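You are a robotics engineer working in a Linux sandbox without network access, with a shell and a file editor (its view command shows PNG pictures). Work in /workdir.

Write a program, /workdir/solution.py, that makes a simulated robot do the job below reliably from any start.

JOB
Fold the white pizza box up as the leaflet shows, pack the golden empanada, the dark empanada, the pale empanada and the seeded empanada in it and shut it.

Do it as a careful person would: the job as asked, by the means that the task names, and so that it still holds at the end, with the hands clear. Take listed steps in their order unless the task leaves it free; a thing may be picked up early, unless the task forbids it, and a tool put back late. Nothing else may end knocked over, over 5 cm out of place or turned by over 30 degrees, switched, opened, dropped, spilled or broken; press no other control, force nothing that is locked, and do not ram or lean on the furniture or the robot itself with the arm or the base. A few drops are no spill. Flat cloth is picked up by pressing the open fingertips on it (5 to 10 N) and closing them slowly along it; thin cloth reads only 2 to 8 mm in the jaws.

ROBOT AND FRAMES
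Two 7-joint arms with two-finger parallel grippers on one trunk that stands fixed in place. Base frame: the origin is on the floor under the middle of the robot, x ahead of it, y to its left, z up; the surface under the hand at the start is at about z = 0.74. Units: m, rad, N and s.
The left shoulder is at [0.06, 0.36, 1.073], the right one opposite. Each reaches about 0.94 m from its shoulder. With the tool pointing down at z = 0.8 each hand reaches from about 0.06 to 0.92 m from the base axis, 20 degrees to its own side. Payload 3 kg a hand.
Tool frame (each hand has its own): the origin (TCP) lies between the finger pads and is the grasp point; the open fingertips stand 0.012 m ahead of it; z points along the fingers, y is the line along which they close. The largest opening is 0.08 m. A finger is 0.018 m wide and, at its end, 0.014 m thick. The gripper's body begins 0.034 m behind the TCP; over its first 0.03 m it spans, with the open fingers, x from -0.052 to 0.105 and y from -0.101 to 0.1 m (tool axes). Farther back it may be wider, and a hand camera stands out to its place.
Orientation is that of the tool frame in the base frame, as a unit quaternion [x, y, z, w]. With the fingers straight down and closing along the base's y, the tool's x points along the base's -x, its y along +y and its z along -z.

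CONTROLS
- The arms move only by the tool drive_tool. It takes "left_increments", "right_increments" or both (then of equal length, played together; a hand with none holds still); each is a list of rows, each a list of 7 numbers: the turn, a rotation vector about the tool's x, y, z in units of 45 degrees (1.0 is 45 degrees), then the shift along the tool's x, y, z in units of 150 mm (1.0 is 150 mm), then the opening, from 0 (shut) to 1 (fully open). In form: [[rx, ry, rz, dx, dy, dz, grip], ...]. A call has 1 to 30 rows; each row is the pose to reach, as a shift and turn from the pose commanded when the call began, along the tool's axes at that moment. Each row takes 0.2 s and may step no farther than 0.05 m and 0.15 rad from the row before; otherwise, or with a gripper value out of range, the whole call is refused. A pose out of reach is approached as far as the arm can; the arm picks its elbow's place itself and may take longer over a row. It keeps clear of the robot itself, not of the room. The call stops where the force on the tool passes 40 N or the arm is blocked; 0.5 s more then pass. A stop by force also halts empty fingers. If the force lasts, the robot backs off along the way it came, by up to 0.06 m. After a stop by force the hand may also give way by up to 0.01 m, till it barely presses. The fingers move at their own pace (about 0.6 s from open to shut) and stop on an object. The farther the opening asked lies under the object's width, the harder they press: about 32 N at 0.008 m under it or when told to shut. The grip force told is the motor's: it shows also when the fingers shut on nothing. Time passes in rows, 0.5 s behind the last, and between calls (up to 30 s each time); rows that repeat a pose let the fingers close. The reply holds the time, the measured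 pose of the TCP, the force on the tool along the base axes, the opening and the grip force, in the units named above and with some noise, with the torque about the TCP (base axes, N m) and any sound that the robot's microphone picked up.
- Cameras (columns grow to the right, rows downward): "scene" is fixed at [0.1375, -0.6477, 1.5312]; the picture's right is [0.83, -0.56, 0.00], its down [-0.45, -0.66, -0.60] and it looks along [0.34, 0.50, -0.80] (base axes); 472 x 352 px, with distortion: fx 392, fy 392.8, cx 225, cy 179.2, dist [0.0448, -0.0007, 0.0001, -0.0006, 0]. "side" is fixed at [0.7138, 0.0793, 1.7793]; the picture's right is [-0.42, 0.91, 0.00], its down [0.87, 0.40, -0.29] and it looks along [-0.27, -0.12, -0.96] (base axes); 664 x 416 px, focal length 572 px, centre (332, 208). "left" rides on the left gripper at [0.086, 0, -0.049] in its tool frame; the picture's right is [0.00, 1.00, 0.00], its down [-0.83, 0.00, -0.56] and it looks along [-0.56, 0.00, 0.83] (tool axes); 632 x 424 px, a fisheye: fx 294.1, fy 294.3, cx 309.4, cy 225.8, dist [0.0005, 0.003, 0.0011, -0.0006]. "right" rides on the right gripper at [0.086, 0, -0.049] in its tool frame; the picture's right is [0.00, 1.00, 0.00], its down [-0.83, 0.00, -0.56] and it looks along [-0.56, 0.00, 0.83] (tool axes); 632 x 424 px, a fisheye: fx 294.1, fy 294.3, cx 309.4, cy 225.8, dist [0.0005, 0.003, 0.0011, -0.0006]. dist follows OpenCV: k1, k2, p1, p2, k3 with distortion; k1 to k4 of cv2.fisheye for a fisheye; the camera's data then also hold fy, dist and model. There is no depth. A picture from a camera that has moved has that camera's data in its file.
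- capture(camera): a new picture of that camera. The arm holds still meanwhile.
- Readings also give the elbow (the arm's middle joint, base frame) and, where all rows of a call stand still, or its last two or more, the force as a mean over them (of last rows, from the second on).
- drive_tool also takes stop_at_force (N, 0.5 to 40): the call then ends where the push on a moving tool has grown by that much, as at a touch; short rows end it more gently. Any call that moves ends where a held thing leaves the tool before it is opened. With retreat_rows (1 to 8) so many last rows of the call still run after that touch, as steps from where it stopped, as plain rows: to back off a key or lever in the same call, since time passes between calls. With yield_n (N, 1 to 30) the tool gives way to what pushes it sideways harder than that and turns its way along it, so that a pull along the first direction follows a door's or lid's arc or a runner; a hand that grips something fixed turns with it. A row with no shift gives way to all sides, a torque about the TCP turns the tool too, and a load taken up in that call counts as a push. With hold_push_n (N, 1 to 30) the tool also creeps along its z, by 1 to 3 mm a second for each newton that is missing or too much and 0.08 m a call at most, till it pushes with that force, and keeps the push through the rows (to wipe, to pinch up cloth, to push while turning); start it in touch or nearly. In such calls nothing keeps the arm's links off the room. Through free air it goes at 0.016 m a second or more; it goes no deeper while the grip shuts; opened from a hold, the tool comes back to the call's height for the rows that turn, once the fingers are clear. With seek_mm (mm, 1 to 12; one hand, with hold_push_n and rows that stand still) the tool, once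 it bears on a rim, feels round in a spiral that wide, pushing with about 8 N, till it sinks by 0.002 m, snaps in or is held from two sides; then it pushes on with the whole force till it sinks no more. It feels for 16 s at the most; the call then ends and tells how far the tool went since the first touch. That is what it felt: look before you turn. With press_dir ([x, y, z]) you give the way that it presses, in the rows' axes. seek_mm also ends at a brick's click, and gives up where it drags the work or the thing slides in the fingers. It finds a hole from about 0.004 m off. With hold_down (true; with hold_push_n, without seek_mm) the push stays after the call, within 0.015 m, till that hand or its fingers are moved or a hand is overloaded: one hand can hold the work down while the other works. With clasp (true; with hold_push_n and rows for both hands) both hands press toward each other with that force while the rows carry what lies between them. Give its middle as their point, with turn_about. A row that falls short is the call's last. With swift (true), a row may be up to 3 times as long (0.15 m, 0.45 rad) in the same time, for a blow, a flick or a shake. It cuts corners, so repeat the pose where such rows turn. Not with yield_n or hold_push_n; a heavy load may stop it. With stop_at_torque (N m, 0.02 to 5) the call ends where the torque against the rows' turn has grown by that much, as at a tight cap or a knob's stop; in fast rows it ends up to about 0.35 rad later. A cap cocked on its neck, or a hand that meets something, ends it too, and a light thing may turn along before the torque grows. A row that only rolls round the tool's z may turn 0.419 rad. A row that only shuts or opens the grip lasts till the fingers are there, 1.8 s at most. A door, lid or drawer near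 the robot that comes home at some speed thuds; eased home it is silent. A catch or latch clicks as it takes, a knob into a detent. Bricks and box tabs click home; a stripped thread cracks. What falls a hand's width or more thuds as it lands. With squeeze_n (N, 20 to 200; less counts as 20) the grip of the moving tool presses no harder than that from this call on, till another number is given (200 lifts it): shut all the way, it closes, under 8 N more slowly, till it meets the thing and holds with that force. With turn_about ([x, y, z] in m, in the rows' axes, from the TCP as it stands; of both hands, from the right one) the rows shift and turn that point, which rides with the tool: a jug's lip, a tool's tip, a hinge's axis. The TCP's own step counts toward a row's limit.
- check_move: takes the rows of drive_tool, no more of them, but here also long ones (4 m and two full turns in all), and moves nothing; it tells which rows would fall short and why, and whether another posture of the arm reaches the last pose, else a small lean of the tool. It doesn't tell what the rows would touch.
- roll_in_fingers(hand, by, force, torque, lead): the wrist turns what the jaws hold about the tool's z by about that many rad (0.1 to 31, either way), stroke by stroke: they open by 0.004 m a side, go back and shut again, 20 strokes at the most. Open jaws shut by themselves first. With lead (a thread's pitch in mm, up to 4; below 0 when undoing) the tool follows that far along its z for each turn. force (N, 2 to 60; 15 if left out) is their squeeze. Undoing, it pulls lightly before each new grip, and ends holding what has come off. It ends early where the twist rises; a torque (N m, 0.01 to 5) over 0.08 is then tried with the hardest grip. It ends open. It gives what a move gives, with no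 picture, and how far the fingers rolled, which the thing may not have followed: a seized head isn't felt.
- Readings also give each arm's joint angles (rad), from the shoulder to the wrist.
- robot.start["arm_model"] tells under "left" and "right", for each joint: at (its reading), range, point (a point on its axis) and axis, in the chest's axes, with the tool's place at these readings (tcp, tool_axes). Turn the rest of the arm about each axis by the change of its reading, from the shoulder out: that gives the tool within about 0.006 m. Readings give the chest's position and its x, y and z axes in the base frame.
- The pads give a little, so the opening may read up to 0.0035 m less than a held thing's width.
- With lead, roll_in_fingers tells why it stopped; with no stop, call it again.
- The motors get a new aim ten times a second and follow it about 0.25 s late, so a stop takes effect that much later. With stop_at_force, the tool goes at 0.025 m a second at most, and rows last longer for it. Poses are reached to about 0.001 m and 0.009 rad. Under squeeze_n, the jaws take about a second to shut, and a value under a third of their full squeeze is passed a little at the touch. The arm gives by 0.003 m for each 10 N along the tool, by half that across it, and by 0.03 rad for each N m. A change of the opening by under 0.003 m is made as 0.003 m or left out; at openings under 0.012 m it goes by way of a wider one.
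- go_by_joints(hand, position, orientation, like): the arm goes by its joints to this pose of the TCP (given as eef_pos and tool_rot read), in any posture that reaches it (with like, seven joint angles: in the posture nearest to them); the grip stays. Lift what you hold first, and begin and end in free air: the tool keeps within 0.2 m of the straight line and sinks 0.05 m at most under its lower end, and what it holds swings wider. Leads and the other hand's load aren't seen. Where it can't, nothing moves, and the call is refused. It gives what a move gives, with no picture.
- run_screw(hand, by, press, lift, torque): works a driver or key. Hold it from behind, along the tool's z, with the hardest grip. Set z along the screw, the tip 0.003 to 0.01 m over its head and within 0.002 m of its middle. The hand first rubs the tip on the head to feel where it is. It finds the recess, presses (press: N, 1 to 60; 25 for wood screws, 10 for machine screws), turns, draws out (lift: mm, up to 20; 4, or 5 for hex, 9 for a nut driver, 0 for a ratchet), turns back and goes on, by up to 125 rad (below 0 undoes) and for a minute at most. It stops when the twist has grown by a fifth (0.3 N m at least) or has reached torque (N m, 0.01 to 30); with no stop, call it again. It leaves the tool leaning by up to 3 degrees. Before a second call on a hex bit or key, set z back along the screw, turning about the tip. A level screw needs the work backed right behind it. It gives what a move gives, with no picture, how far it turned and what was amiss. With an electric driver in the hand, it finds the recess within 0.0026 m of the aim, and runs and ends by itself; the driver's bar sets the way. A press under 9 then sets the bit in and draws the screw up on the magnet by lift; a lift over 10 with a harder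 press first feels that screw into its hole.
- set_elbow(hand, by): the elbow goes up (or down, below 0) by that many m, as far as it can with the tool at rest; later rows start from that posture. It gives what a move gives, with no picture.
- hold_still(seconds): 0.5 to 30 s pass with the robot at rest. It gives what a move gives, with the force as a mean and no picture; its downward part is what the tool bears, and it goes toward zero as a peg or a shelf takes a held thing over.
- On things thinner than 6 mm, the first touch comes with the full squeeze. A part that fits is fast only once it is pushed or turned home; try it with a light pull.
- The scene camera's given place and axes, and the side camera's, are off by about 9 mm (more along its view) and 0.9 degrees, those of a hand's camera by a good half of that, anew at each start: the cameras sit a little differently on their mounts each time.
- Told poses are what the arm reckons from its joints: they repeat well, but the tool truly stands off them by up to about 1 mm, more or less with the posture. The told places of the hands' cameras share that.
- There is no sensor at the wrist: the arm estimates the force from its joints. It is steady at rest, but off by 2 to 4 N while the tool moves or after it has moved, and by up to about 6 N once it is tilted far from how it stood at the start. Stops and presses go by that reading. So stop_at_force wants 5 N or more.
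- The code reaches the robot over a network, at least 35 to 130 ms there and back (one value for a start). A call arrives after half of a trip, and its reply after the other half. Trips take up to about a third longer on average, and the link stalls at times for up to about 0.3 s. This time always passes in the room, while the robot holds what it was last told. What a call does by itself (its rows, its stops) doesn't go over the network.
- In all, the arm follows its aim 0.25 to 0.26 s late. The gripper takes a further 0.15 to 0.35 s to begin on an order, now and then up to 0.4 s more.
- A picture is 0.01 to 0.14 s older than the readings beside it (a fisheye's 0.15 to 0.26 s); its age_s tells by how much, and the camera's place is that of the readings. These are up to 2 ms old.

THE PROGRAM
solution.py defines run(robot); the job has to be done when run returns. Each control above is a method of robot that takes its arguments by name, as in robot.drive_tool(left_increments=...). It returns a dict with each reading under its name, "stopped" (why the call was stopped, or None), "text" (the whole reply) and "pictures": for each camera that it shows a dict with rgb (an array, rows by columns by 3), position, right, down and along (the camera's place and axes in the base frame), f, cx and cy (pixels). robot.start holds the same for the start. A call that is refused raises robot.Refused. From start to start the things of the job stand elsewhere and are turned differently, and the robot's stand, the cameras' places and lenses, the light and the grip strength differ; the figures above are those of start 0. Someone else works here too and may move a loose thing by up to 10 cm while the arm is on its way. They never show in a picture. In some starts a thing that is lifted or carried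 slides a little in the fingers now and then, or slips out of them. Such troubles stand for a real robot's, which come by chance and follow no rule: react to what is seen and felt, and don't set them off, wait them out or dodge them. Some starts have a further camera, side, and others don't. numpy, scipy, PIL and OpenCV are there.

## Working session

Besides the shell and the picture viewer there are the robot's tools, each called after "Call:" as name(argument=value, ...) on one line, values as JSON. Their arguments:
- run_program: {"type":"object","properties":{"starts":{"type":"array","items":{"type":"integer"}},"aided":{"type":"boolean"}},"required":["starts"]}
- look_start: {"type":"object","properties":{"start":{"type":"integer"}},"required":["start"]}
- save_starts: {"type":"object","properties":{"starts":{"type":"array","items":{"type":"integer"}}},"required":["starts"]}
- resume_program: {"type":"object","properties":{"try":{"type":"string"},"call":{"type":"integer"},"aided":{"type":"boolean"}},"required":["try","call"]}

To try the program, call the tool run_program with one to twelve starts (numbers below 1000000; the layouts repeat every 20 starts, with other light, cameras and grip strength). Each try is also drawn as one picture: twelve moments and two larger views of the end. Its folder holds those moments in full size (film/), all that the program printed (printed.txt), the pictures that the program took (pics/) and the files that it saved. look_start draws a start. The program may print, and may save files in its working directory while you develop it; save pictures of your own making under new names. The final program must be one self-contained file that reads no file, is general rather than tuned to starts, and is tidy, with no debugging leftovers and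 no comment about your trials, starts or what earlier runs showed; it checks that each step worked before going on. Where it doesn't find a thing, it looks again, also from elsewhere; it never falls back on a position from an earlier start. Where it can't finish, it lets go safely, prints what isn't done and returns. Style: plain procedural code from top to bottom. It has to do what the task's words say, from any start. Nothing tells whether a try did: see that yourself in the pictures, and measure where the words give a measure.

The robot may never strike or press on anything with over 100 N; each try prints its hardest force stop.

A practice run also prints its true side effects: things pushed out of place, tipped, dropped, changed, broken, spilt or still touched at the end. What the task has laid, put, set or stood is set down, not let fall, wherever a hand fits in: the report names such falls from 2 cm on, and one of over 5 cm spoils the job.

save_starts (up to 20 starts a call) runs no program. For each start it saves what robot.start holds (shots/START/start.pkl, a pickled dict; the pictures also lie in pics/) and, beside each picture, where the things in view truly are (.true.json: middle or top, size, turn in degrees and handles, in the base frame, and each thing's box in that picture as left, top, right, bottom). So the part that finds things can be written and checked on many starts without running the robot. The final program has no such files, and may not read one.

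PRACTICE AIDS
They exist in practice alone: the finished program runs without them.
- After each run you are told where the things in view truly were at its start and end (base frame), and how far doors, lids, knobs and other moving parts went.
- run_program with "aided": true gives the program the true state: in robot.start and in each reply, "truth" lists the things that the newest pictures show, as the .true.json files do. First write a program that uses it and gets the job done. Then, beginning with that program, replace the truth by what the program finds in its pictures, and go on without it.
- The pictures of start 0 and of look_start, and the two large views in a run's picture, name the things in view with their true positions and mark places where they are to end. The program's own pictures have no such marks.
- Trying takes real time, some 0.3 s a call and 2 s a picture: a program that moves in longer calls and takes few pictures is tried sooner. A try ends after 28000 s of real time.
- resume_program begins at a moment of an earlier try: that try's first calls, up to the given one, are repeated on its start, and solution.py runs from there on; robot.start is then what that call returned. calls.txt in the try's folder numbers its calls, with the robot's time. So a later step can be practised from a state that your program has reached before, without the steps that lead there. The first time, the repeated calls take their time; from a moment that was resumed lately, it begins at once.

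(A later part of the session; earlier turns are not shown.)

Call:
run_program(starts=[42,43,32,14,5,36,45,20,59,26,48,31], aided=true)

```text
start 42: the program ran to its end; ended at 589 s after 498 calls; force stops 0; side effects: none; picture: runs/073_start42/film.png
truly, at the start (base frame, m): white pizza box middle [0.474, -0.227, 0.741], turned 153.0 degrees; golden empanada middle [0.482, 0.18, 0.767], turned 109.0 degrees; white pizza box inside top [0.473, -0.228, 0.743], turned 153.0 degrees; dark empanada middle [0.555, 0.213, 0.767], turned 116.0 degrees; pale empanada middle [0.435, 0.292, 0.767], turned 118.0 degrees; seeded empanada middle [0.51, 0.322, 0.767], turned 111.0 degrees; white pizza box left front ear middle [0.64, -0.179, 0.741], turned to -0.0 degrees (shut 90.0, open 0.0); serving board middle [0.499, 0.252, 0.747], turned 23.0 degrees; white pizza box front wall middle [0.527, -0.122, 0.741], turned to -0.0 degrees (shut 90.0, open 0.0); white pizza box wall top middle [0.54, -0.096, 0.741], turned to -0.0 degrees (shut 90.0, open 0.0); white pizza box inner wall middle [0.553, -0.071, 0.741], turned to -0.0 degrees (shut 90.0, open 0.0); white pizza box left side middle [0.587, -0.284, 0.741], turned to 0.0 degrees (shut 90.0, open 0.0); leaflet middle [0.826, -0.155, 0.873], turned -92.0 degrees; white pizza box right front ear middle [0.413, -0.064, 0.741], turned to -0.0 degrees (shut 90.0, open 0.0); white pizza box left back ear middle [0.534, -0.388, 0.741], turned to 0.0 degrees (shut 90.0, open 0.0); white pizza box right side middle [0.36, -0.169, 0.741], turned to 0.0 degrees (shut 90.0, open 0.0)
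truly, at the end (base frame, m): white pizza box middle [0.474, -0.227, 0.741], turned 153.0 degrees; golden empanada middle [0.482, 0.181, 0.767], turned 109.0 degrees; white pizza box inside top [0.473, -0.228, 0.743], turned 153.0 degrees; dark empanada middle [0.555, 0.213, 0.767], turned 116.0 degrees; pale empanada middle [0.435, 0.292, 0.767], turned 118.0 degrees; seeded empanada middle [0.51, 0.322, 0.767], turned 111.0 degrees; serving board middle [0.499, 0.252, 0.747], turned 23.0 degrees; white pizza box left lid wing middle [0.473, -0.487, 0.741], turned to 0.0 degrees (shut 90.0, open 0.0); white pizza box lid flap middle [0.322, -0.527, 0.741], turned to 0.0 degrees (shut 90.0, open 0.0); white pizza box lid middle [0.37, -0.431, 0.741], turned to 0.0 degrees (shut 90.0, open 0.0); white pizza box left back ear middle [0.534, -0.388, 0.741], turned to 0.0 degrees (shut 90.0, open 0.0); white pizza box back wall middle [0.421, -0.331, 0.741], turned to -0.0 degrees (shut 90.0, open 0.0); white pizza box right lid wing middle [0.264, -0.381, 0.741], turned to 0.0 degrees (shut 90.0, open 0.0); white pizza box inner wall middle [0.553, -0.071, 0.741], turned to -0.0 degrees (shut 90.0, open 0.0); white pizza box right front ear middle [0.413, -0.064, 0.741], turned to -0.0 degrees (shut 90.0, open 0.0); white pizza box left side middle [0.587, -0.284, 0.741], turned to 0.0 degrees (shut 90.0, open 0.0)
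truly, parts that move: white pizza box left front ear turns from 90 (shut) to 0 (open) degrees: -0 at the start, -0 to -0 on the way, -0 at the end; white pizza box front wall turns from 90 (shut) to 0 (open) degrees: -0 at the start, -0 to -0 on the way, -0 at the end; white pizza box wall top turns from 90 (shut) to 0 (open) degrees: -0 at the start, -0 to -0 on the way, -0 at the end; white pizza box inner wall turns from 90 (shut) to 0 (open) degrees: -0 at the start, -0 to -0 on the way, -0 at the end; white pizza box left side turns from 90 (shut) to 0 (open) degrees: 0 at the start, 0 to 0 on the way, 0 at the end; white pizza box right front ear turns from 90 (shut) to 0 (open) degrees: -0 at the start, -0 to -0 on the way, -0 at the end; white pizza box left back ear turns from 90 (shut) to 0 (open) degrees: 0 at the start, 0 to 0 on the way, 0 at the end; white pizza box right side turns from 90 (shut) to 0 (open) degrees: 0 at the start, 0 to 0 on the way, 0 at the end

start 43: the program ran to its end; ended at 754 s after 600 calls; force stops 0; side effects: baked empanada broken; baked empanada broken; baked empanada broken; picture: runs/073_start43/film.png
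truly, at the start (base frame, m): white pizza box middle [0.532, -0.13, 0.741], turned 156.0 degrees; golden empanada middle [0.697, 0.368, 0.767], turned -41.0 degrees; white pizza box inside top [0.532, -0.132, 0.743], turned 156.0 degrees; dark empanada middle [0.65, 0.303, 0.767], turned -34.0 degrees; pale empanada middle [0.793, 0.294, 0.767], turned -32.0 degrees; seeded empanada middle [0.744, 0.231, 0.767], turned -39.0 degrees; white pizza box left side middle [0.648, -0.183, 0.741], turned to 0.0 degrees (shut 90.0, open 0.0); white pizza box left front ear middle [0.697, -0.076, 0.741], turned to -0.0 degrees (shut 90.0, open 0.0); white pizza box front wall middle [0.581, -0.023, 0.741], turned to -0.0 degrees (shut 90.0, open 0.0); leaflet middle [0.846, -0.231, 0.873], turned -89.0 degrees; white pizza box wall top middle [0.593, 0.003, 0.741], turned to -0.0 degrees (shut 90.0, open 0.0); white pizza box left back ear middle [0.6, -0.289, 0.741], turned to 0.0 degrees (shut 90.0, open 0.0); white pizza box inner wall middle [0.604, 0.029, 0.741], turned to -0.0 degrees (shut 90.0, open 0.0); white pizza box back wall middle [0.484, -0.237, 0.741], turned to -0.0 degrees (shut 90.0, open 0.0); white pizza box right side middle [0.417, -0.078, 0.741], turned to 0.0 degrees (shut 90.0, open 0.0); white pizza box right front ear middle [0.465, 0.029, 0.741], turned to -0.0 degrees (shut 90.0, open 0.0)
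truly, at the end (base frame, m): white pizza box middle [0.532, -0.13, 0.741], turned 156.0 degrees; golden empanada middle [0.696, 0.369, 0.767], turned -41.0 degrees; white pizza box inside top [0.532, -0.132, 0.743], turned 156.0 degrees; dark empanada middle [0.65, 0.303, 0.767], turned -34.0 degrees; pale empanada middle [0.793, 0.294, 0.767], turned -32.0 degrees; seeded empanada middle [0.744, 0.231, 0.767], turned -39.0 degrees; serving board middle [0.718, 0.297, 0.747], turned -127.0 degrees; white pizza box inner wall middle [0.604, 0.029, 0.741], turned to -0.0 degrees (shut 90.0, open 0.0); white pizza box wall top middle [0.593, 0.003, 0.741], turned to -0.0 degrees (shut 90.0, open 0.0); white pizza box front wall middle [0.581, -0.023, 0.741], turned to -0.0 degrees (shut 90.0, open 0.0); white pizza box left front ear middle [0.697, -0.076, 0.741], turned to -0.0 degrees (shut 90.0, open 0.0); white pizza box lid flap middle [0.394, -0.437, 0.741], turned to 0.0 degrees (shut 90.0, open 0.0); white pizza box left lid wing middle [0.543, -0.39, 0.741], turned to 0.0 degrees (shut 90.0, open 0.0); white pizza box right front ear middle [0.465, 0.029, 0.741], turned to -0.0 degrees (shut 90.0, open 0.0); white pizza box lid middle [0.438, -0.339, 0.741], turned to 0.0 degrees (shut 90.0, open 0.0); white pizza box right lid wing middle [0.33, -0.294, 0.741], turned to 0.0 degrees (shut 90.0, open 0.0)
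truly, parts that move: white pizza box left side turns from 90 (shut) to 0 (open) degrees: 0 at the start, 0 to 0 on the way, 0 at the end; white pizza box left front ear turns from 90 (shut) to 0 (open) degrees: -0 at the start, -0 to -0 on the way, -0 at the end; white pizza box front wall turns from 90 (shut) to 0 (open) degrees: -0 at the start, -0 to -0 on the way, -0 at the end; white pizza box wall top turns from 90 (shut) to 0 (open) degrees: -0 at the start, -0 to -0 on the way, -0 at the end; white pizza box left back ear turns from 90 (shut) to 0 (open) degrees: 0 at the start, 0 to 0 on the way, 0 at the end; white pizza box inner wall turns from 90 (shut) to 0 (open) degrees: -0 at the start, -0 to -0 on the way, -0 at the end; white pizza box back wall turns from 90 (shut) to 0 (open) degrees: -0 at the start, -0 to -0 on the way, -0 at the end; white pizza box right side turns from 90 (shut) to 0 (open) degrees: 0 at the start, 0 to 0 on the way, 0 at the end

start 32: the program ran to its end; ended at 686 s after 594 calls; force stops 0; side effects: none; picture: runs/073_start32/film.png
truly, at the start (base frame, m): white pizza box middle [0.387, -0.203, 0.741], turned -177.0 degrees; golden empanada middle [0.463, 0.184, 0.767], turned -44.0 degrees; white pizza box inside top [0.387, -0.204, 0.743], turned -177.0 degrees; dark empanada middle [0.413, 0.122, 0.767], turned -37.0 degrees; pale empanada middle [0.556, 0.105, 0.767], turned -35.0 degrees; seeded empanada middle [0.503, 0.045, 0.767], turned -42.0 degrees; white pizza box back wall middle [0.394, -0.32, 0.741], turned to -0.0 degrees (shut 90.0, open 0.0); white pizza box left side middle [0.514, -0.196, 0.741], turned to 0.0 degrees (shut 90.0, open 0.0); white pizza box left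 back ear middle [0.52, -0.312, 0.741], turned to 0.0 degrees (shut 90.0, open 0.0); white pizza box lid middle [0.4, -0.432, 0.741], turned to 0.0 degrees (shut 90.0, open 0.0); white pizza box front wall middle [0.381, -0.086, 0.741], turned to -0.0 degrees (shut 90.0, open 0.0); white pizza box left lid wing middle [0.517, -0.429, 0.741], turned to 0.0 degrees (shut 90.0, open 0.0); white pizza box left front ear middle [0.508, -0.078, 0.741], turned to -0.0 degrees (shut 90.0, open 0.0); white pizza box right side middle [0.26, -0.21, 0.741], turned to 0.0 degrees (shut 90.0, open 0.0); white pizza box right back ear middle [0.267, -0.326, 0.741], turned to 0.0 degrees (shut 90.0, open 0.0); serving board middle [0.481, 0.113, 0.747], turned -130.0 degrees
truly, at the end (base frame, m): white pizza box middle [0.387, -0.203, 0.741], turned -177.0 degrees; golden empanada middle [0.463, 0.184, 0.767], turned -44.0 degrees; white pizza box inside top [0.387, -0.204, 0.743], turned -177.0 degrees; dark empanada middle [0.413, 0.122, 0.767], turned -37.0 degrees; pale empanada middle [0.556, 0.105, 0.767], turned -35.0 degrees; seeded empanada middle [0.503, 0.045, 0.767], turned -42.0 degrees; serving board middle [0.481, 0.113, 0.747], turned -130.0 degrees; white pizza box left front ear middle [0.508, -0.078, 0.741], turned to -0.0 degrees (shut 90.0, open 0.0); white pizza box inner wall middle [0.378, -0.028, 0.741], turned to -0.0 degrees (shut 90.0, open 0.0); white pizza box wall top middle [0.379, -0.057, 0.741], turned to -0.0 degrees (shut 90.0, open 0.0); white pizza box front wall middle [0.381, -0.086, 0.741], turned to -0.0 degrees (shut 90.0, open 0.0); white pizza box left side middle [0.514, -0.196, 0.741], turned to 0.0 degrees (shut 90.0, open 0.0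); white pizza box right front ear middle [0.254, -0.092, 0.741], turned to -0.0 degrees (shut 90.0, open 0.0); white pizza box lid flap middle [0.406, -0.539, 0.741], turned to 0.0 degrees (shut 90.0, open 0.0); white pizza box lid middle [0.4, -0.432, 0.741], turned to 0.0 degrees (shut 90.0, open 0.0); white pizza box left lid wing middle [0.517, -0.429, 0.741], turned to 0.0 degrees (shut 90.0, open 0.0)
truly, parts that move: white pizza box back wall turns from 90 (shut) to 0 (open) degrees: -0 at the start, -0 to -0 on the way, -0 at the end; white pizza box left side turns from 90 (shut) to 0 (open) degrees: 0 at the start, 0 to 0 on the way, 0 at the end; white pizza box left back ear turns from 90 (shut) to 0 (open) degrees: 0 at the start, 0 to 0 on the way, 0 at the end; white pizza box lid turns from 90 (shut) to 0 (open) degrees: 0 at the start, 0 to 0 on the way, 0 at the end; white pizza box front wall turns from 90 (shut) to 0 (open) degrees: -0 at the start, -0 to -0 on the way, -0 at the end; white pizza box left lid wing turns from 90 (shut) to 0 (open) degrees: 0 at the start, 0 to 0 on the way, 0 at the end; white pizza box left front ear turns from 90 (shut) to 0 (open) degrees: -0 at the start, -0 to -0 on the way, -0 at the end; white pizza box right side turns from 90 (shut) to 0 (open) degrees: 0 at the start, 0 to 0 on the way, 0 at the end

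start 14: the program ran to its end; ended at 691 s after 598 calls; force stops 0; side effects: baked empanada broken; baked empanada broken; baked empanada broken; picture: runs/073_start14/film.png
truly, at the start (base frame, m): white pizza box middle [0.554, -0.168, 0.741], turned 161.0 degrees; golden empanada middle [0.417, 0.132, 0.767], turned 70.0 degrees; white pizza box inside top [0.553, -0.169, 0.743], turned 161.0 degrees; dark empanada middle [0.495, 0.112, 0.767], turned 77.0 degrees; pale empanada middle [0.451, 0.248, 0.767], turned 79.0 degrees; seeded empanada middle [0.528, 0.225, 0.767], turned 72.0 degrees; white pizza box back wall middle [0.516, -0.279, 0.741], turned to -0.0 degrees (shut 90.0, open 0.0); white pizza box left side middle [0.674, -0.208, 0.741], turned to 0.0 degrees (shut 90.0, open 0.0); white pizza box right side middle [0.433, -0.127, 0.741], turned to 0.0 degrees (shut 90.0, open 0.0); white pizza box front wall middle [0.591, -0.057, 0.741], turned to -0.0 degrees (shut 90.0, open 0.0); white pizza box left back ear middle [0.637, -0.319, 0.741], turned to 0.0 degrees (shut 90.0, open 0.0); serving board middle [0.475, 0.178, 0.747], turned -16.0 degrees; white pizza box right back ear middle [0.396, -0.238, 0.741], turned to 0.0 degrees (shut 90.0, open 0.0); white pizza box wall top middle [0.6, -0.029, 0.741], turned to -0.0 degrees (shut 90.0, open 0.0); white pizza box left front ear middle [0.711, -0.097, 0.741], turned to -0.0 degrees (shut 90.0, open 0.0); white pizza box right front ear middle [0.471, -0.016, 0.741], turned to -0.0 degrees (shut 90.0, open 0.0)
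truly, at the end (base frame, m): white pizza box middle [0.554, -0.168, 0.741], turned 161.0 degrees; golden empanada middle [0.417, 0.132, 0.767], turned 70.0 degrees; white pizza box inside top [0.553, -0.169, 0.743], turned 161.0 degrees; dark empanada middle [0.495, 0.112, 0.767], turned 77.0 degrees; pale empanada middle [0.451, 0.248, 0.767], turned 79.0 degrees; seeded empanada middle [0.528, 0.225, 0.767], turned 72.0 degrees; serving board middle [0.475, 0.178, 0.747], turned -16.0 degrees; white pizza box inner wall middle [0.609, -0.002, 0.741], turned to -0.0 degrees (shut 90.0, open 0.0); white pizza box right front ear middle [0.471, -0.016, 0.741], turned to -0.0 degrees (shut 90.0, open 0.0); white pizza box wall top middle [0.6, -0.029, 0.741], turned to -0.0 degrees (shut 90.0, open 0.0); white pizza box front wall middle [0.591, -0.057, 0.741], turned to -0.0 degrees (shut 90.0, open 0.0); white pizza box lid flap middle [0.446, -0.487, 0.741], turned to 0.0 degrees (shut 90.0, open 0.0); white pizza box lid middle [0.481, -0.385, 0.741], turned to 0.0 degrees (shut 90.0, open 0.0); white pizza box left lid wing middle [0.59, -0.426, 0.741], turned to 0.0 degrees (shut 90.0, open 0.0); white pizza box right lid wing middle [0.369, -0.351, 0.741], turned to 0.0 degrees (shut 90.0, open 0.0); white pizza box right side middle [0.433, -0.127, 0.741], turned to 0.0 degrees (shut 90.0, open 0.0)
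truly, parts that move: white pizza box back wall turns from 90 (shut) to 0 (open) degrees: -0 at the start, -0 to -0 on the way, -0 at the end; white pizza box left side turns from 90 (shut) to 0 (open) degrees: 0 at the start, 0 to 0 on the way, 0 at the end; white pizza box right side turns from 90 (shut) to 0 (open) degrees: 0 at the start, 0 to 0 on the way, 0 at the end; white pizza box front wall turns from 90 (shut) to 0 (open) degrees: -0 at the start, -0 to -0 on the way, -0 at the end; white pizza box left back ear turns from 90 (shut) to 0 (open) degrees: 0 at the start, 0 to 0 on the way, 0 at the end; white pizza box right back ear turns from 90 (shut) to 0 (open) degrees: 0 at the start, 0 to 0 on the way, 0 at the end; white pizza box wall top turns from 90 (shut) to 0 (open) degrees: -0 at the start, -0 to -0 on the way, -0 at the end; white pizza box left front ear turns from 90 (shut) to 0 (open) degrees: -0 at the start, -0 to -0 on the way, -0 at the end

start 5: the program ran to its end; ended at 687 s after 595 calls; force stops 0; side effects: baked empanada broken; picture: runs/073_start5/film.png
truly, at the start (base frame, m): white pizza box middle [0.459, -0.329, 0.741], turned 15.0 degrees; golden empanada middle [0.533, 0.225, 0.767], turned 49.0 degrees; white pizza box inside top [0.458, -0.327, 0.743], turned 15.0 degrees; dark empanada middle [0.598, 0.178, 0.767], turned 56.0 degrees; pale empanada middle [0.607, 0.322, 0.767], turned 58.0 degrees; seeded empanada middle [0.67, 0.272, 0.767], turned 51.0 degrees; serving board middle [0.604, 0.247, 0.747], turned -37.0 degrees; white pizza box right back ear middle [0.55, -0.183, 0.741], turned to 0.0 degrees (shut 90.0, open 0.0); white pizza box back wall middle [0.428, -0.216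, 0.741], turned to -0.0 degrees (shut 90.0, open 0.0); white pizza box right lid wing middle [0.51, -0.074, 0.741], turned to 0.0 degrees (shut 90.0, open 0.0); white pizza box right side middle [0.581, -0.296, 0.741], turned to 0.0 degrees (shut 90.0, open 0.0); white pizza box lid middle [0.398, -0.108, 0.741], turned to 0.0 degrees (shut 90.0, open 0.0); white pizza box lid flap middle [0.37, -0.004, 0.741], turned to 0.0 degrees (shut 90.0, open 0.0); white pizza box left back ear middle [0.305, -0.25, 0.741], turned to 0.0 degrees (shut 90.0, open 0.0); white pizza box left lid wing middle [0.285, -0.135, 0.741], turned to 0.0 degrees (shut 90.0, open 0.0); leaflet middle [0.838, -0.196, 0.873], turned -89.0 degrees
truly, at the end (base frame, m): white pizza box middle [0.459, -0.329, 0.741], turned 15.0 degrees; golden empanada middle [0.533, 0.225, 0.767], turned 49.0 degrees; white pizza box inside top [0.458, -0.327, 0.743], turned 15.0 degrees; dark empanada middle [0.598, 0.178, 0.767], turned 56.0 degrees; pale empanada middle [0.607, 0.322, 0.767], turned 58.0 degrees; seeded empanada middle [0.67, 0.272, 0.767], turned 51.0 degrees; serving board middle [0.603, 0.247, 0.747], turned -37.0 degrees; white pizza box inner wall middle [0.505, -0.497, 0.741], turned to -0.0 degrees (shut 90.0, open 0.0); white pizza box wall top middle [0.497, -0.47, 0.741], turned to -0.0 degrees (shut 90.0, open 0.0); white pizza box left front ear middle [0.367, -0.476, 0.741], turned to -0.0 degrees (shut 90.0, open 0.0); white pizza box front wall middle [0.49, -0.442, 0.741], turned to -0.0 degrees (shut 90.0, open 0.0); white pizza box left side middle [0.336, -0.363, 0.741], turned to 0.0 degrees (shut 90.0, open 0.0); white pizza box right front ear middle [0.612,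 -0.409, 0.741], turned to -0.0 degrees (shut 90.0, open 0.0); white pizza box right lid wing middle [0.51, -0.074, 0.741], turned to 0.0 degrees (shut 90.0, open 0.0); white pizza box right side middle [0.581, -0.296, 0.741], turned to 0.0 degrees (shut 90.0, open 0.0); white pizza box lid flap middle [0.37, -0.004, 0.741], turned to 0.0 degrees (shut 90.0, open 0.0)
truly, parts that move: white pizza box right back ear turns from 90 (shut) to 0 (open) degrees: 0 at the start, 0 to 0 on the way, 0 at the end; white pizza box back wall turns from 90 (shut) to 0 (open) degrees: -0 at the start, -0 to -0 on the way, -0 at the end; white pizza box right lid wing turns from 90 (shut) to 0 (open) degrees: 0 at the start, 0 to 0 on the way, 0 at the end; white pizza box right side turns from 90 (shut) to 0 (open) degrees: 0 at the start, 0 to 0 on the way, 0 at the end; white pizza box lid turns from 90 (shut) to 0 (open) degrees: 0 at the start, 0 to 0 on the way, 0 at the end; white pizza box lid flap turns from 90 (shut) to 0 (open) degrees: 0 at the start, 0 to 0 on the way, 0 at the end; white pizza box left back ear turns from 90 (shut) to 0 (open) degrees: 0 at the start, 0 to 0 on the way, 0 at the end; white pizza box left lid wing turns from 90 (shut) to 0 (open) degrees: 0 at the start, 0 to 0 on the way, 0 at the end

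start 36: the program ran to its end; ended at 730 s after 602 calls; force stops 0; side effects: baked empanada broken; baked empanada broken; baked empanada broken; picture: runs/073_start36/film.png
truly, at the start (base frame, m): white pizza box middle [0.476, -0.249, 0.741], turned 154.0 degrees; golden empanada middle [0.727, 0.209, 0.767], turned -131.0 degrees; white pizza box inside top [0.475, -0.251, 0.743], turned 154.0 degrees; dark empanada middle [0.662, 0.256, 0.767], turned -124.0 degrees; pale empanada middle [0.653, 0.113, 0.767], turned -122.0 degrees; seeded empanada middle [0.59, 0.162, 0.767], turned -129.0 degrees; white pizza box left front ear middle [0.642, -0.2, 0.741], turned to -0.0 degrees (shut 90.0, open 0.0); white pizza box left side middle [0.59, -0.306, 0.741], turned to 0.0 degrees (shut 90.0, open 0.0); white pizza box front wall middle [0.528, -0.144, 0.741], turned to -0.0 degrees (shut 90.0, open 0.0); white pizza box wall top middle [0.541, -0.118, 0.741], turned to -0.0 degrees (shut 90.0, open 0.0); leaflet middle [0.878, -0.288, 0.873], turned -78.0 degrees; serving board middle [0.656, 0.187, 0.747], turned 143.0 degrees; white pizza box inner wall middle [0.553, -0.093, 0.741], turned to -0.0 degrees (shut 90.0, open 0.0); white pizza box left back ear middle [0.538, -0.41, 0.741], turned to 0.0 degrees (shut 90.0, open 0.0); white pizza box back wall middle [0.424, -0.354, 0.741], turned to -0.0 degrees (shut 90.0, open 0.0); white pizza box right front ear middle [0.414, -0.088, 0.741], turned to -0.0 degrees (shut 90.0, open 0.0)
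truly, at the end (base frame, m): white pizza box middle [0.476, -0.249, 0.741], turned 154.0 degrees; golden empanada middle [0.726, 0.209, 0.767], turned -131.0 degrees; white pizza box inside top [0.475, -0.251, 0.743], turned 154.0 degrees; dark empanada middle [0.662, 0.256, 0.767], turned -124.0 degrees; pale empanada middle [0.652, 0.113, 0.767], turned -122.0 degrees; seeded empanada middle [0.59, 0.162, 0.767], turned -129.0 degrees; serving board middle [0.656, 0.187, 0.747], turned 143.0 degrees; white pizza box inner wall middle [0.553, -0.093, 0.741], turned to -0.0 degrees (shut 90.0, open 0.0); white pizza box wall top middle [0.541, -0.118, 0.741], turned to -0.0 degrees (shut 90.0, open 0.0); white pizza box left lid wing middle [0.477, -0.51, 0.741], turned to 0.0 degrees (shut 90.0, open 0.0); white pizza box right front ear middle [0.414, -0.088, 0.741], turned to -0.0 degrees (shut 90.0, open 0.0); white pizza box lid flap middle [0.326, -0.551, 0.741], turned to 0.0 degrees (shut 90.0, open 0.0); white pizza box lid middle [0.374, -0.455, 0.741], turned to -0.0 degrees (shut 90.0, open 0.0); white pizza box front wall middle [0.528, -0.144, 0.741], turned to -0.0 degrees (shut 90.0, open 0.0); white pizza box left back ear middle [0.538, -0.41, 0.741], turned to 0.0 degrees (shut 90.0, open 0.0); white pizza box back wall middle [0.424, -0.354, 0.741], turned to -0.0 degrees (shut 90.0, open 0.0)
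truly, parts that move: white pizza box left front ear turns from 90 (shut) to 0 (open) degrees: -0 at the start, -0 to -0 on the way, -0 at the end; white pizza box left side turns from 90 (shut) to 0 (open) degrees: 0 at the start, 0 to 0 on the way, 0 at the end; white pizza box front wall turns from 90 (shut) to 0 (open) degrees: -0 at the start, -0 to -0 on the way, -0 at the end; white pizza box wall top turns from 90 (shut) to 0 (open) degrees: -0 at the start, -0 to -0 on the way, -0 at the end; white pizza box inner wall turns from 90 (shut) to 0 (open) degrees: -0 at the start, -0 to -0 on the way, -0 at the end; white pizza box left back ear turns from 90 (shut) to 0 (open) degrees: 0 at the start, 0 to 0 on the way, 0 at the end; white pizza box back wall turns from 90 (shut) to 0 (open) degrees: -0 at the start, -0 to -0 on the way, -0 at the end; white pizza box right front ear turns from 90 (shut) to 0 (open) degrees: -0 at the start, -0 to -0 on the way, -0 at the end

start 45: the program ran to its end; ended at 692 s after 594 calls; force stops 0; side effects: none; picture: runs/073_start45/film.png
truly, at the start (base frame, m): white pizza box middle [0.459, -0.329, 0.741], turned 15.0 degrees; golden empanada middle [0.533, 0.225, 0.767], turned 49.0 degrees; white pizza box inside top [0.458, -0.327, 0.743], turned 15.0 degrees; dark empanada middle [0.598, 0.179, 0.767], turned 56.0 degrees; pale empanada middle [0.607, 0.322, 0.767], turned 58.0 degrees; seeded empanada middle [0.67, 0.273, 0.767], turned 51.0 degrees; leaflet middle [0.838, -0.195, 0.873], turned -89.0 degrees; serving board middle [0.603, 0.247, 0.747], turned -37.0 degrees; white pizza box right back ear middle [0.55, -0.183, 0.741], turned to 0.0 degrees (shut 90.0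, open 0.0); white pizza box right side middle [0.581, -0.295, 0.741], turned to 0.0 degrees (shut 90.0, open 0.0); white pizza box right lid wing middle [0.51, -0.074, 0.741], turned to 0.0 degrees (shut 90.0, open 0.0); white pizza box back wall middle [0.428, -0.216, 0.741], turned to -0.0 degrees (shut 90.0, open 0.0); white pizza box right front ear middle [0.612, -0.409, 0.741], turned to -0.0 degrees (shut 90.0, open 0.0); white pizza box lid middle [0.398, -0.108, 0.741], turned to 0.0 degrees (shut 90.0, open 0.0); white pizza box front wall middle [0.49, -0.442, 0.741], turned to -0.0 degrees (shut 90.0, open 0.0)
truly, at the end (base frame, m): white pizza box middle [0.459, -0.329, 0.741], turned 15.0 degrees; golden empanada middle [0.533, 0.225, 0.767], turned 49.0 degrees; white pizza box inside top [0.458, -0.327, 0.743], turned 15.0 degrees; dark empanada middle [0.598, 0.179, 0.767], turned 56.0 degrees; pale empanada middle [0.607, 0.322, 0.767], turned 58.0 degrees; seeded empanada middle [0.67, 0.273, 0.767], turned 51.0 degrees; serving board middle [0.603, 0.247, 0.747], turned -37.0 degrees; white pizza box inner wall middle [0.505, -0.497, 0.741], turned to -0.0 degrees (shut 90.0, open 0.0); white pizza box wall top middle [0.497, -0.47, 0.741], turned to -0.0 degrees (shut 90.0, open 0.0); white pizza box left front ear middle [0.367, -0.476, 0.741], turned to -0.0 degrees (shut 90.0, open 0.0); white pizza box front wall middle [0.49, -0.442, 0.741], turned to -0.0 degrees (shut 90.0, open 0.0); white pizza box left side middle [0.336, -0.362, 0.741], turned to 0.0 degrees (shut 90.0, open 0.0); white pizza box right front ear middle [0.612, -0.409, 0.741], turned to -0.0 degrees (shut 90.0, open 0.0); white pizza box right lid wing middle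 [0.51, -0.074, 0.741], turned to 0.0 degrees (shut 90.0, open 0.0); white pizza box right side middle [0.581, -0.295, 0.741], turned to 0.0 degrees (shut 90.0, open 0.0); white pizza box lid flap middle [0.37, -0.004, 0.741], turned to 0.0 degrees (shut 90.0, open 0.0)
truly, parts that move: white pizza box right back ear turns from 90 (shut) to 0 (open) degrees: 0 at the start, 0 to 0 on the way, 0 at the end; white pizza box right side turns from 90 (shut) to 0 (open) degrees: 0 at the start, 0 to 0 on the way, 0 at the end; white pizza box right lid wing turns from 90 (shut) to 0 (open) degrees: 0 at the start, 0 to 0 on the way, 0 at the end; white pizza box back wall turns from 90 (shut) to 0 (open) degrees: -0 at the start, -0 to -0 on the way, -0 at the end; white pizza box right front ear turns from 90 (shut) to 0 (open) degrees: -0 at the start, -0 to -0 on the way, -0 at the end; white pizza box lid turns from 90 (shut) to 0 (open) degrees: 0 at the start, 0 to 0 on the way, 0 at the end; white pizza box front wall turns from 90 (shut) to 0 (open) degrees: -0 at the start, -0 to -0 on the way, -0 at the end; white pizza box inner wall turns from 90 (shut) to 0 (open) degrees: -0 at the start, -0 to -0 on the way, -0 at the end

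start 20: the program ran to its end; ended at 612 s after 530 calls; force stops 0; side effects: baked empanada broken; picture: runs/073_start20/film.png
truly, at the start (base frame, m): white pizza box middle [0.485, -0.126, 0.741], turned 156.0 degrees; golden empanada middle [0.522, 0.342, 0.767], turned -68.0 degrees; white pizza box inside top [0.485, -0.127, 0.743], turned 156.0 degrees; dark empanada middle [0.451, 0.305, 0.767], turned -61.0 degrees; pale empanada middle [0.575, 0.232, 0.767], turned -59.0 degrees; seeded empanada middle [0.503, 0.198, 0.767], turned -66.0 degrees; serving board middle [0.51, 0.269, 0.747], turned -154.0 degrees; white pizza box left side middle [0.601, -0.178, 0.741], turned to 0.0 degrees (shut 90.0, open 0.0); white pizza box front wall middle [0.534, -0.019, 0.741], turned to -0.0 degrees (shut 90.0, open 0.0); white pizza box left front ear middle [0.649, -0.071, 0.741], turned to -0.0 degrees (shut 90.0, open 0.0); leaflet middle [0.793, -0.141, 0.873], turned -92.0 degrees; white pizza box wall top middle [0.545, 0.007, 0.741], turned to -0.0 degrees (shut 90.0, open 0.0); white pizza box back wall middle [0.437, -0.233, 0.741], turned to -0.0 degrees (shut 90.0, open 0.0); white pizza box left back ear middle [0.553, -0.285, 0.741], turned to 0.0 degrees (shut 90.0, open 0.0); white pizza box inner wall middle [0.557, 0.033, 0.741], turned to -0.0 degrees (shut 90.0, open 0.0); white pizza box right side middle [0.369, -0.073, 0.741], turned to 0.0 degrees (shut 90.0, open 0.0)
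truly, at the end (base frame, m): white pizza box middle [0.485, -0.126, 0.741], turned 156.0 degrees; golden empanada middle [0.522, 0.342, 0.767], turned -68.0 degrees; white pizza box inside top [0.485, -0.127, 0.743], turned 156.0 degrees; dark empanada middle [0.451, 0.305, 0.767], turned -61.0 degrees; pale empanada middle [0.575, 0.232, 0.767], turned -59.0 degrees; seeded empanada middle [0.503, 0.198, 0.767], turned -66.0 degrees; serving board middle [0.51, 0.269, 0.747], turned -154.0 degrees; white pizza box inner wall middle [0.557, 0.033, 0.741], turned to -0.0 degrees (shut 90.0, open 0.0); white pizza box right front ear middle [0.418, 0.034, 0.741], turned to -0.0 degrees (shut 90.0, open 0.0); white pizza box wall top middle [0.545, 0.007, 0.741], turned to -0.0 degrees (shut 90.0, open 0.0); white pizza box front wall middle [0.534, -0.019, 0.741], turned to -0.0 degrees (shut 90.0, open 0.0); white pizza box right side middle [0.369, -0.073, 0.741], turned to 0.0 degrees (shut 90.0, open 0.0); white pizza box left front ear middle [0.649, -0.071, 0.741], turned to -0.0 degrees (shut 90.0, open 0.0); white pizza box lid flap middle [0.346, -0.433, 0.741], turned to 0.0 degrees (shut 90.0, open 0.0); white pizza box left lid wing middle [0.496, -0.386, 0.741], turned to 0.0 degrees (shut 90.0, open 0.0); white pizza box lid middle [0.391, -0.335, 0.741], turned to 0.0 degrees (shut 90.0, open 0.0)
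truly, parts that move: white pizza box left side turns from 90 (shut) to 0 (open) degrees: 0 at the start, 0 to 0 on the way, 0 at the end; white pizza box front wall turns from 90 (shut) to 0 (open) degrees: -0 at the start, -0 to -0 on the way, -0 at the end; white pizza box left front ear turns from 90 (shut) to 0 (open) degrees: -0 at the start, -0 to -0 on the way, -0 at the end; white pizza box wall top turns from 90 (shut) to 0 (open) degrees: -0 at the start, -0 to -0 on the way, -0 at the end; white pizza box back wall turns from 90 (shut) to 0 (open) degrees: -0 at the start, -0 to -0 on the way, -0 at the end; white pizza box left back ear turns from 90 (shut) to 0 (open) degrees: 0 at the start, 0 to 0 on the way, 0 at the end; white pizza box inner wall turns from 90 (shut) to 0 (open) degrees: -0 at the start, -0 to -0 on the way, -0 at the end; white pizza box right side turns from 90 (shut) to 0 (open) degrees: 0 at the start, 0 to 0 on the way, 0 at the end

start 59: the program ran to its end; ended at 685 s after 594 calls; force stops 0; side effects: none; picture: runs/073_start59/film.png
truly, at the start (base frame, m): white pizza box middle [0.445, -0.238, 0.741], turned 179.0 degrees; golden empanada middle [0.462, 0.131, 0.767], turned 3.0 degrees; white pizza box inside top [0.445, -0.239, 0.743], turned 179.0 degrees; dark empanada middle [0.473, 0.052, 0.767], turned 10.0 degrees; pale empanada middle [0.583, 0.145, 0.767], turned 12.0 degrees; seeded empanada middle [0.591, 0.065, 0.767], turned 5.0 degrees; white pizza box left side middle [0.572, -0.24, 0.741], turned to 0.0 degrees (shut 90.0, open 0.0); serving board middle [0.527, 0.095, 0.747], turned -83.0 degrees; white pizza box front wall middle [0.447, -0.12, 0.741], turned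 to -0.0 degrees (shut 90.0, open 0.0); white pizza box left front ear middle [0.574, -0.122, 0.741], turned to -0.0 degrees (shut 90.0, open 0.0); white pizza box wall top middle [0.448, -0.092, 0.741], turned to -0.0 degrees (shut 90.0, open 0.0); white pizza box back wall middle [0.443, -0.355, 0.741], turned to -0.0 degrees (shut 90.0, open 0.0); white pizza box left back ear middle [0.57, -0.357, 0.741], turned to 0.0 degrees (shut 90.0, open 0.0); white pizza box inner wall middle [0.448, -0.063, 0.741], turned to -0.0 degrees (shut 90.0, open 0.0); white pizza box right side middle [0.318, -0.236, 0.741], turned to 0.0 degrees (shut 90.0, open 0.0); white pizza box right front ear middle [0.32, -0.118, 0.741], turned to -0.0 degrees (shut 90.0, open 0.0)
truly, at the end (base frame, m): white pizza box middle [0.445, -0.238, 0.741], turned 179.0 degrees; golden empanada middle [0.462, 0.132, 0.767], turned 3.0 degrees; white pizza box inside top [0.445, -0.239, 0.743], turned 179.0 degrees; dark empanada middle [0.474, 0.052, 0.767], turned 10.0 degrees; pale empanada middle [0.582, 0.145, 0.767], turned 12.0 degrees; seeded empanada middle [0.591, 0.065, 0.767], turned 5.0 degrees; serving board middle [0.527, 0.096, 0.747], turned -83.0 degrees; white pizza box left front ear middle [0.574, -0.122, 0.741], turned to -0.0 degrees (shut 90.0, open 0.0); white pizza box inner wall middle [0.448, -0.063, 0.741], turned to -0.0 degrees (shut 90.0, open 0.0); white pizza box wall top middle [0.448, -0.092, 0.741], turned to -0.0 degrees (shut 90.0, open 0.0); white pizza box front wall middle [0.447, -0.12, 0.741], turned to -0.0 degrees (shut 90.0, open 0.0); white pizza box lid flap middle [0.439, -0.574, 0.741], turned to 0.0 degrees (shut 90.0, open 0.0); white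 pizza box lid middle [0.441, -0.467, 0.741], turned to 0.0 degrees (shut 90.0, open 0.0); white pizza box left side middle [0.572, -0.24, 0.741], turned to 0.0 degrees (shut 90.0, open 0.0); white pizza box left lid wing middle [0.558, -0.472, 0.741], turned to 0.0 degrees (shut 90.0, open 0.0); white pizza box right lid wing middle [0.324, -0.468, 0.741], turned to 0.0 degrees (shut 90.0, open 0.0)
truly, parts that move: white pizza box left side turns from 90 (shut) to 0 (open) degrees: 0 at the start, 0 to 0 on the way, 0 at the end; white pizza box front wall turns from 90 (shut) to 0 (open) degrees: -0 at the start, -0 to -0 on the way, -0 at the end; white pizza box left front ear turns from 90 (shut) to 0 (open) degrees: -0 at the start, -0 to -0 on the way, -0 at the end; white pizza box wall top turns from 90 (shut) to 0 (open) degrees: -0 at the start, -0 to -0 on the way, -0 at the end; white pizza box back wall turns from 90 (shut) to 0 (open) degrees: -0 at the start, -0 to -0 on the way, -0 at the end; white pizza box left back ear turns from 90 (shut) to 0 (open) degrees: 0 at the start, 0 to 0 on the way, 0 at the end; white pizza box inner wall turns from 90 (shut) to 0 (open) degrees: -0 at the start, -0 to -0 on the way, -0 at the end; white pizza box right side turns from 90 (shut) to 0 (open) degrees: 0 at the start, 0 to 0 on the way, 0 at the end

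start 26: the program ran to its end; ended at 735 s after 600 calls; force stops 0; side effects: baked empanada broken; picture: runs/073_start26/film.png
truly, at the start (base frame, m): white pizza box middle [0.429, -0.177, 0.741], turned 169.0 degrees; golden empanada middle [0.42, 0.296, 0.767], turned -25.0 degrees; white pizza box inside top [0.428, -0.178, 0.743], turned 169.0 degrees; dark empanada middle [0.393, 0.221, 0.767], turned -18.0 degrees; pale empanada middle [0.533, 0.252, 0.767], turned -16.0 degrees; seeded empanada middle [0.503, 0.177, 0.767], turned -23.0 degrees; leaflet middle [0.812, -0.162, 0.873], turned -105.0 degrees; white pizza box left side middle [0.554, -0.2, 0.741], turned to 0.0 degrees (shut 90.0, open 0.0); white pizza box left front ear middle [0.575, -0.084, 0.741], turned to -0.0 degrees (shut 90.0, open 0.0); white pizza box left back ear middle [0.532, -0.315, 0.741], turned to 0.0 degrees (shut 90.0, open 0.0); white pizza box front wall middle [0.45, -0.061, 0.741], turned to -0.0 degrees (shut 90.0, open 0.0); white pizza box wall top middle [0.455, -0.033, 0.741], turned to -0.0 degrees (shut 90.0, open 0.0); serving board middle [0.461, 0.234, 0.747], turned -111.0 degrees; white pizza box inner wall middle [0.461, -0.005, 0.741], turned to -0.0 degrees (shut 90.0, open 0.0); white pizza box back wall middle [0.407, -0.292, 0.741], turned to -0.0 degrees (shut 90.0, open 0.0); white pizza box left lid wing middle [0.501, -0.427, 0.741], turned to 0.0 degrees (shut 90.0, open 0.0)
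truly, at the end (base frame, m): white pizza box middle [0.429, -0.177, 0.741], turned 169.0 degrees; golden empanada middle [0.42, 0.295, 0.767], turned -25.0 degrees; white pizza box inside top [0.428, -0.178, 0.743], turned 169.0 degrees; dark empanada middle [0.393, 0.22, 0.767], turned -18.0 degrees; pale empanada middle [0.534, 0.252, 0.767], turned -16.0 degrees; seeded empanada middle [0.503, 0.177, 0.767], turned -23.0 degrees; serving board middle [0.461, 0.234, 0.747], turned -111.0 degrees; white pizza box inner wall middle [0.461, -0.005, 0.741], turned to -0.0 degrees (shut 90.0, open 0.0); white pizza box wall top middle [0.455, -0.033, 0.741], turned to -0.0 degrees (shut 90.0, open 0.0); white pizza box front wall middle [0.45, -0.061, 0.741], turned to -0.0 degrees (shut 90.0, open 0.0); white pizza box left front ear middle [0.575, -0.084, 0.741], turned to -0.0 degrees (shut 90.0, open 0.0); white pizza box right front ear middle [0.325, -0.038, 0.741], turned to -0.0 degrees (shut 90.0, open 0.0); white pizza box lid flap middle [0.367, -0.508, 0.741], turned to 0.0 degrees (shut 90.0, open 0.0); white pizza box left lid wing middle [0.501, -0.427, 0.741], turned to 0.0 degrees (shut 90.0, open 0.0); white pizza box lid middle [0.387, -0.402, 0.741], turned to 0.0 degrees (shut 90.0, open 0.0); white pizza box right lid wing middle [0.271, -0.384, 0.741], turned to 0.0 degrees (shut 90.0, open 0.0)
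truly, parts that move: white pizza box left side turns from 90 (shut) to 0 (open) degrees: 0 at the start, 0 to 0 on the way, 0 at the end; white pizza box left front ear turns from 90 (shut) to 0 (open) degrees: -0 at the start, -0 to -0 on the way, -0 at the end; white pizza box left back ear turns from 90 (shut) to 0 (open) degrees: 0 at the start, 0 to 0 on the way, 0 at the end; white pizza box front wall turns from 90 (shut) to 0 (open) degrees: -0 at the start, -0 to -0 on the way, -0 at the end; white pizza box wall top turns from 90 (shut) to 0 (open) degrees: -0 at the start, -0 to -0 on the way, -0 at the end; white pizza box inner wall turns from 90 (shut) to 0 (open) degrees: -0 at the start, -0 to -0 on the way, -0 at the end; white pizza box back wall turns from 90 (shut) to 0 (open) degrees: -0 at the start, -0 to -0 on the way, -0 at the end; white pizza box left lid wing turns from 90 (shut) to 0 (open) degrees: 0 at the start, 0 to 0 on the way, 0 at the end

start 48: the program ran to its end; ended at 709 s after 593 calls; force stops 0; side effects: none; picture: runs/073_start48/film.png
truly, at the start (base frame, m): white pizza box middle [0.622, 0.034, 0.741], turned 173.0 degrees; golden empanada middle [0.635, 0.464, 0.767], turned -92.0 degrees; white pizza box inside top [0.622, 0.033, 0.743], turned 173.0 degrees; dark empanada middle [0.555, 0.46, 0.767], turned -85.0 degrees; pale empanada middle [0.638, 0.343, 0.767], turned -83.0 degrees; seeded empanada middle [0.558, 0.342, 0.767], turned -90.0 degrees; serving board middle [0.594, 0.403, 0.747], turned -178.0 degrees; white pizza box back wall middle [0.608, -0.082, 0.741], turned to -0.0 degrees (shut 90.0, open 0.0); white pizza box right back ear middle [0.482, -0.066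, 0.741], turned to 0.0 degrees (shut 90.0, open 0.0); white pizza box right side middle [0.496, 0.049, 0.741], turned to 0.0 degrees (shut 90.0, open 0.0); white pizza box left back ear middle [0.735, -0.097, 0.741], turned to 0.0 degrees (shut 90.0, open 0.0); white pizza box left side middle [0.749, 0.019, 0.741], turned to 0.0 degrees (shut 90.0, open 0.0); white pizza box lid middle [0.595, -0.193, 0.741], turned to 0.0 degrees (shut 90.0, open 0.0); white pizza box front wall middle [0.636, 0.151, 0.741], turned to -0.0 degrees (shut 90.0, open 0.0); white pizza box right lid wing middle [0.479, -0.183, 0.741], turned to 0.0 degrees (shut 90.0, open 0.0); white pizza box wall top middle [0.64, 0.18, 0.741], turned to -0.0 degrees (shut 90.0, open 0.0)
truly, at the end (base frame, m): white pizza box middle [0.622, 0.034, 0.741], turned 173.0 degrees; golden empanada middle [0.636, 0.464, 0.767], turned -92.0 degrees; white pizza box inside top [0.622, 0.033, 0.743], turned 173.0 degrees; dark empanada middle [0.556, 0.46, 0.767], turned -85.0 degrees; pale empanada middle [0.638, 0.343, 0.767], turned -83.0 degrees; seeded empanada middle [0.559, 0.342, 0.767], turned -90.0 degrees; serving board middle [0.594, 0.403, 0.747], turned -178.0 degrees; white pizza box inner wall middle [0.643, 0.208, 0.741], turned to -0.0 degrees (shut 90.0, open 0.0); white pizza box wall top middle [0.64, 0.18, 0.741], turned to -0.0 degrees (shut 90.0, open 0.0); white pizza box right front ear middle [0.51, 0.166, 0.741], turned to -0.0 degrees (shut 90.0, open 0.0); white pizza box front wall middle [0.636, 0.151, 0.741], turned to -0.0 degrees (shut 90.0, open 0.0); white pizza box left front ear middle [0.762, 0.136, 0.741], turned to -0.0 degrees (shut 90.0, open 0.0); white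 pizza box right side middle [0.496, 0.049, 0.741], turned to 0.0 degrees (shut 90.0, open 0.0); white pizza box left side middle [0.749, 0.019, 0.741], turned to 0.0 degrees (shut 90.0, open 0.0); white pizza box lid flap middle [0.582, -0.3, 0.741], turned to 0.0 degrees (shut 90.0, open 0.0); white pizza box right back ear middle [0.482, -0.066, 0.741], turned to 0.0 degrees (shut 90.0, open 0.0)
truly, parts that move: white pizza box back wall turns from 90 (shut) to 0 (open) degrees: -0 at the start, -0 to -0 on the way, -0 at the end; white pizza box right back ear turns from 90 (shut) to 0 (open) degrees: 0 at the start, 0 to 0 on the way, 0 at the end; white pizza box right side turns from 90 (shut) to 0 (open) degrees: 0 at the start, 0 to 0 on the way, 0 at the end; white pizza box left back ear turns from 90 (shut) to 0 (open) degrees: 0 at the start, 0 to 0 on the way, 0 at the end; white pizza box left side turns from 90 (shut) to 0 (open) degrees: 0 at the start, 0 to 0 on the way, 0 at the end; white pizza box lid turns from 90 (shut) to 0 (open) degrees: 0 at the start, 0 to 0 on the way, 0 at the end; white pizza box front wall turns from 90 (shut) to 0 (open) degrees: -0 at the start, -0 to -0 on the way, -0 at the end; white pizza box right lid wing turns from 90 (shut) to 0 (open) degrees: 0 at the start, 0 to 0 on the way, 0 at the end

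start 31: the program ran to its end; ended at 587 s after 494 calls; force stops 0; side effects: none; picture: runs/073_start31/film.png
truly, at the start (base frame, m): white pizza box middle [0.493, -0.208, 0.741], turned 148.0 degrees; golden empanada middle [0.558, 0.062, 0.767], turned 128.0 degrees; white pizza box inside top [0.492, -0.209, 0.743], turned 148.0 degrees; dark empanada middle [0.616, 0.117, 0.767], turned 135.0 degrees; pale empanada middle [0.477, 0.152, 0.767], turned 137.0 degrees; seeded empanada middle [0.537, 0.205, 0.767], turned 130.0 degrees; white pizza box left side middle [0.601, -0.275, 0.741], turned to 0.0 degrees (shut 90.0, open 0.0); white pizza box left front ear middle [0.663, -0.175, 0.741], turned to -0.0 degrees (shut 90.0, open 0.0); white pizza box front wall middle [0.555, -0.108, 0.741], turned to -0.0 degrees (shut 90.0, open 0.0); white pizza box wall top middle [0.57, -0.084, 0.741], turned to -0.0 degrees (shut 90.0, open 0.0); white pizza box inner wall middle [0.585, -0.06, 0.741], turned to -0.0 degrees (shut 90.0, open 0.0); serving board middle [0.55, 0.135, 0.747], turned 42.0 degrees; white pizza box left back ear middle [0.539, -0.374, 0.741], turned to 0.0 degrees (shut 90.0, open 0.0); white pizza box back wall middle [0.431, -0.308, 0.741], turned to -0.0 degrees (shut 90.0, open 0.0); white pizza box right side middle [0.385, -0.141, 0.741], turned to 0.0 degrees (shut 90.0, open 0.0); white pizza box right front ear middle [0.447, -0.041, 0.741], turned to -0.0 degrees (shut 90.0, open 0.0)
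truly, at the end (base frame, m): white pizza box middle [0.493, -0.208, 0.741], turned 148.0 degrees; golden empanada middle [0.558, 0.062, 0.767], turned 128.0 degrees; white pizza box inside top [0.492, -0.209, 0.743], turned 148.0 degrees; dark empanada middle [0.616, 0.117, 0.767], turned 135.0 degrees; pale empanada middle [0.477, 0.152, 0.767], turned 137.0 degrees; seeded empanada middle [0.537, 0.205, 0.767], turned 130.0 degrees; serving board middle [0.55, 0.135, 0.747], turned 42.0 degrees; white pizza box right front ear middle [0.447, -0.041, 0.741], turned to -0.0 degrees (shut 90.0, open 0.0); white pizza box inner wall middle [0.585, -0.06, 0.741], turned to -0.0 degrees (shut 90.0, open 0.0); white pizza box wall top middle [0.57, -0.084, 0.741], turned to -0.0 degrees (shut 90.0, open 0.0); white pizza box left lid wing middle [0.47, -0.467, 0.741], turned to 0.0 degrees (shut 90.0, open 0.0); white pizza box front wall middle [0.555, -0.108, 0.741], turned to -0.0 degrees (shut 90.0, open 0.0); white pizza box lid flap middle [0.315, -0.494, 0.741], turned to 0.0 degrees (shut 90.0, open 0.0); white pizza box lid middle [0.372, -0.403, 0.741], turned to -0.0 degrees (shut 90.0, open 0.0); white pizza box left back ear middle [0.539, -0.374, 0.741], turned to 0.0 degrees (shut 90.0, open 0.0); white pizza box back wall middle [0.431, -0.308, 0.741], turned to -0.0 degrees (shut 90.0, open 0.0)
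truly, parts that move: white pizza box left side turns from 90 (shut) to 0 (open) degrees: 0 at the start, 0 to 0 on the way, 0 at the end; white pizza box left front ear turns from 90 (shut) to 0 (open) degrees: -0 at the start, -0 to -0 on the way, -0 at the end; white pizza box front wall turns from 90 (shut) to 0 (open) degrees: -0 at the start, -0 to -0 on the way, -0 at the end; white pizza box wall top turns from 90 (shut) to 0 (open) degrees: -0 at the start, -0 to -0 on the way, -0 at the end; white pizza box inner wall turns from 90 (shut) to 0 (open) degrees: -0 at the start, -0 to -0 on the way, -0 at the end; white pizza box left back ear turns from 90 (shut) to 0 (open) degrees: 0 at the start, 0 to 0 on the way, 0 at the end; white pizza box back wall turns from 90 (shut) to 0 (open) degrees: -0 at the start, -0 to -0 on the way, -0 at the end; white pizza box right side turns from 90 (shut) to 0 (open) degrees: 0 at the start, 0 to 0 on the way, 0 at the end
```

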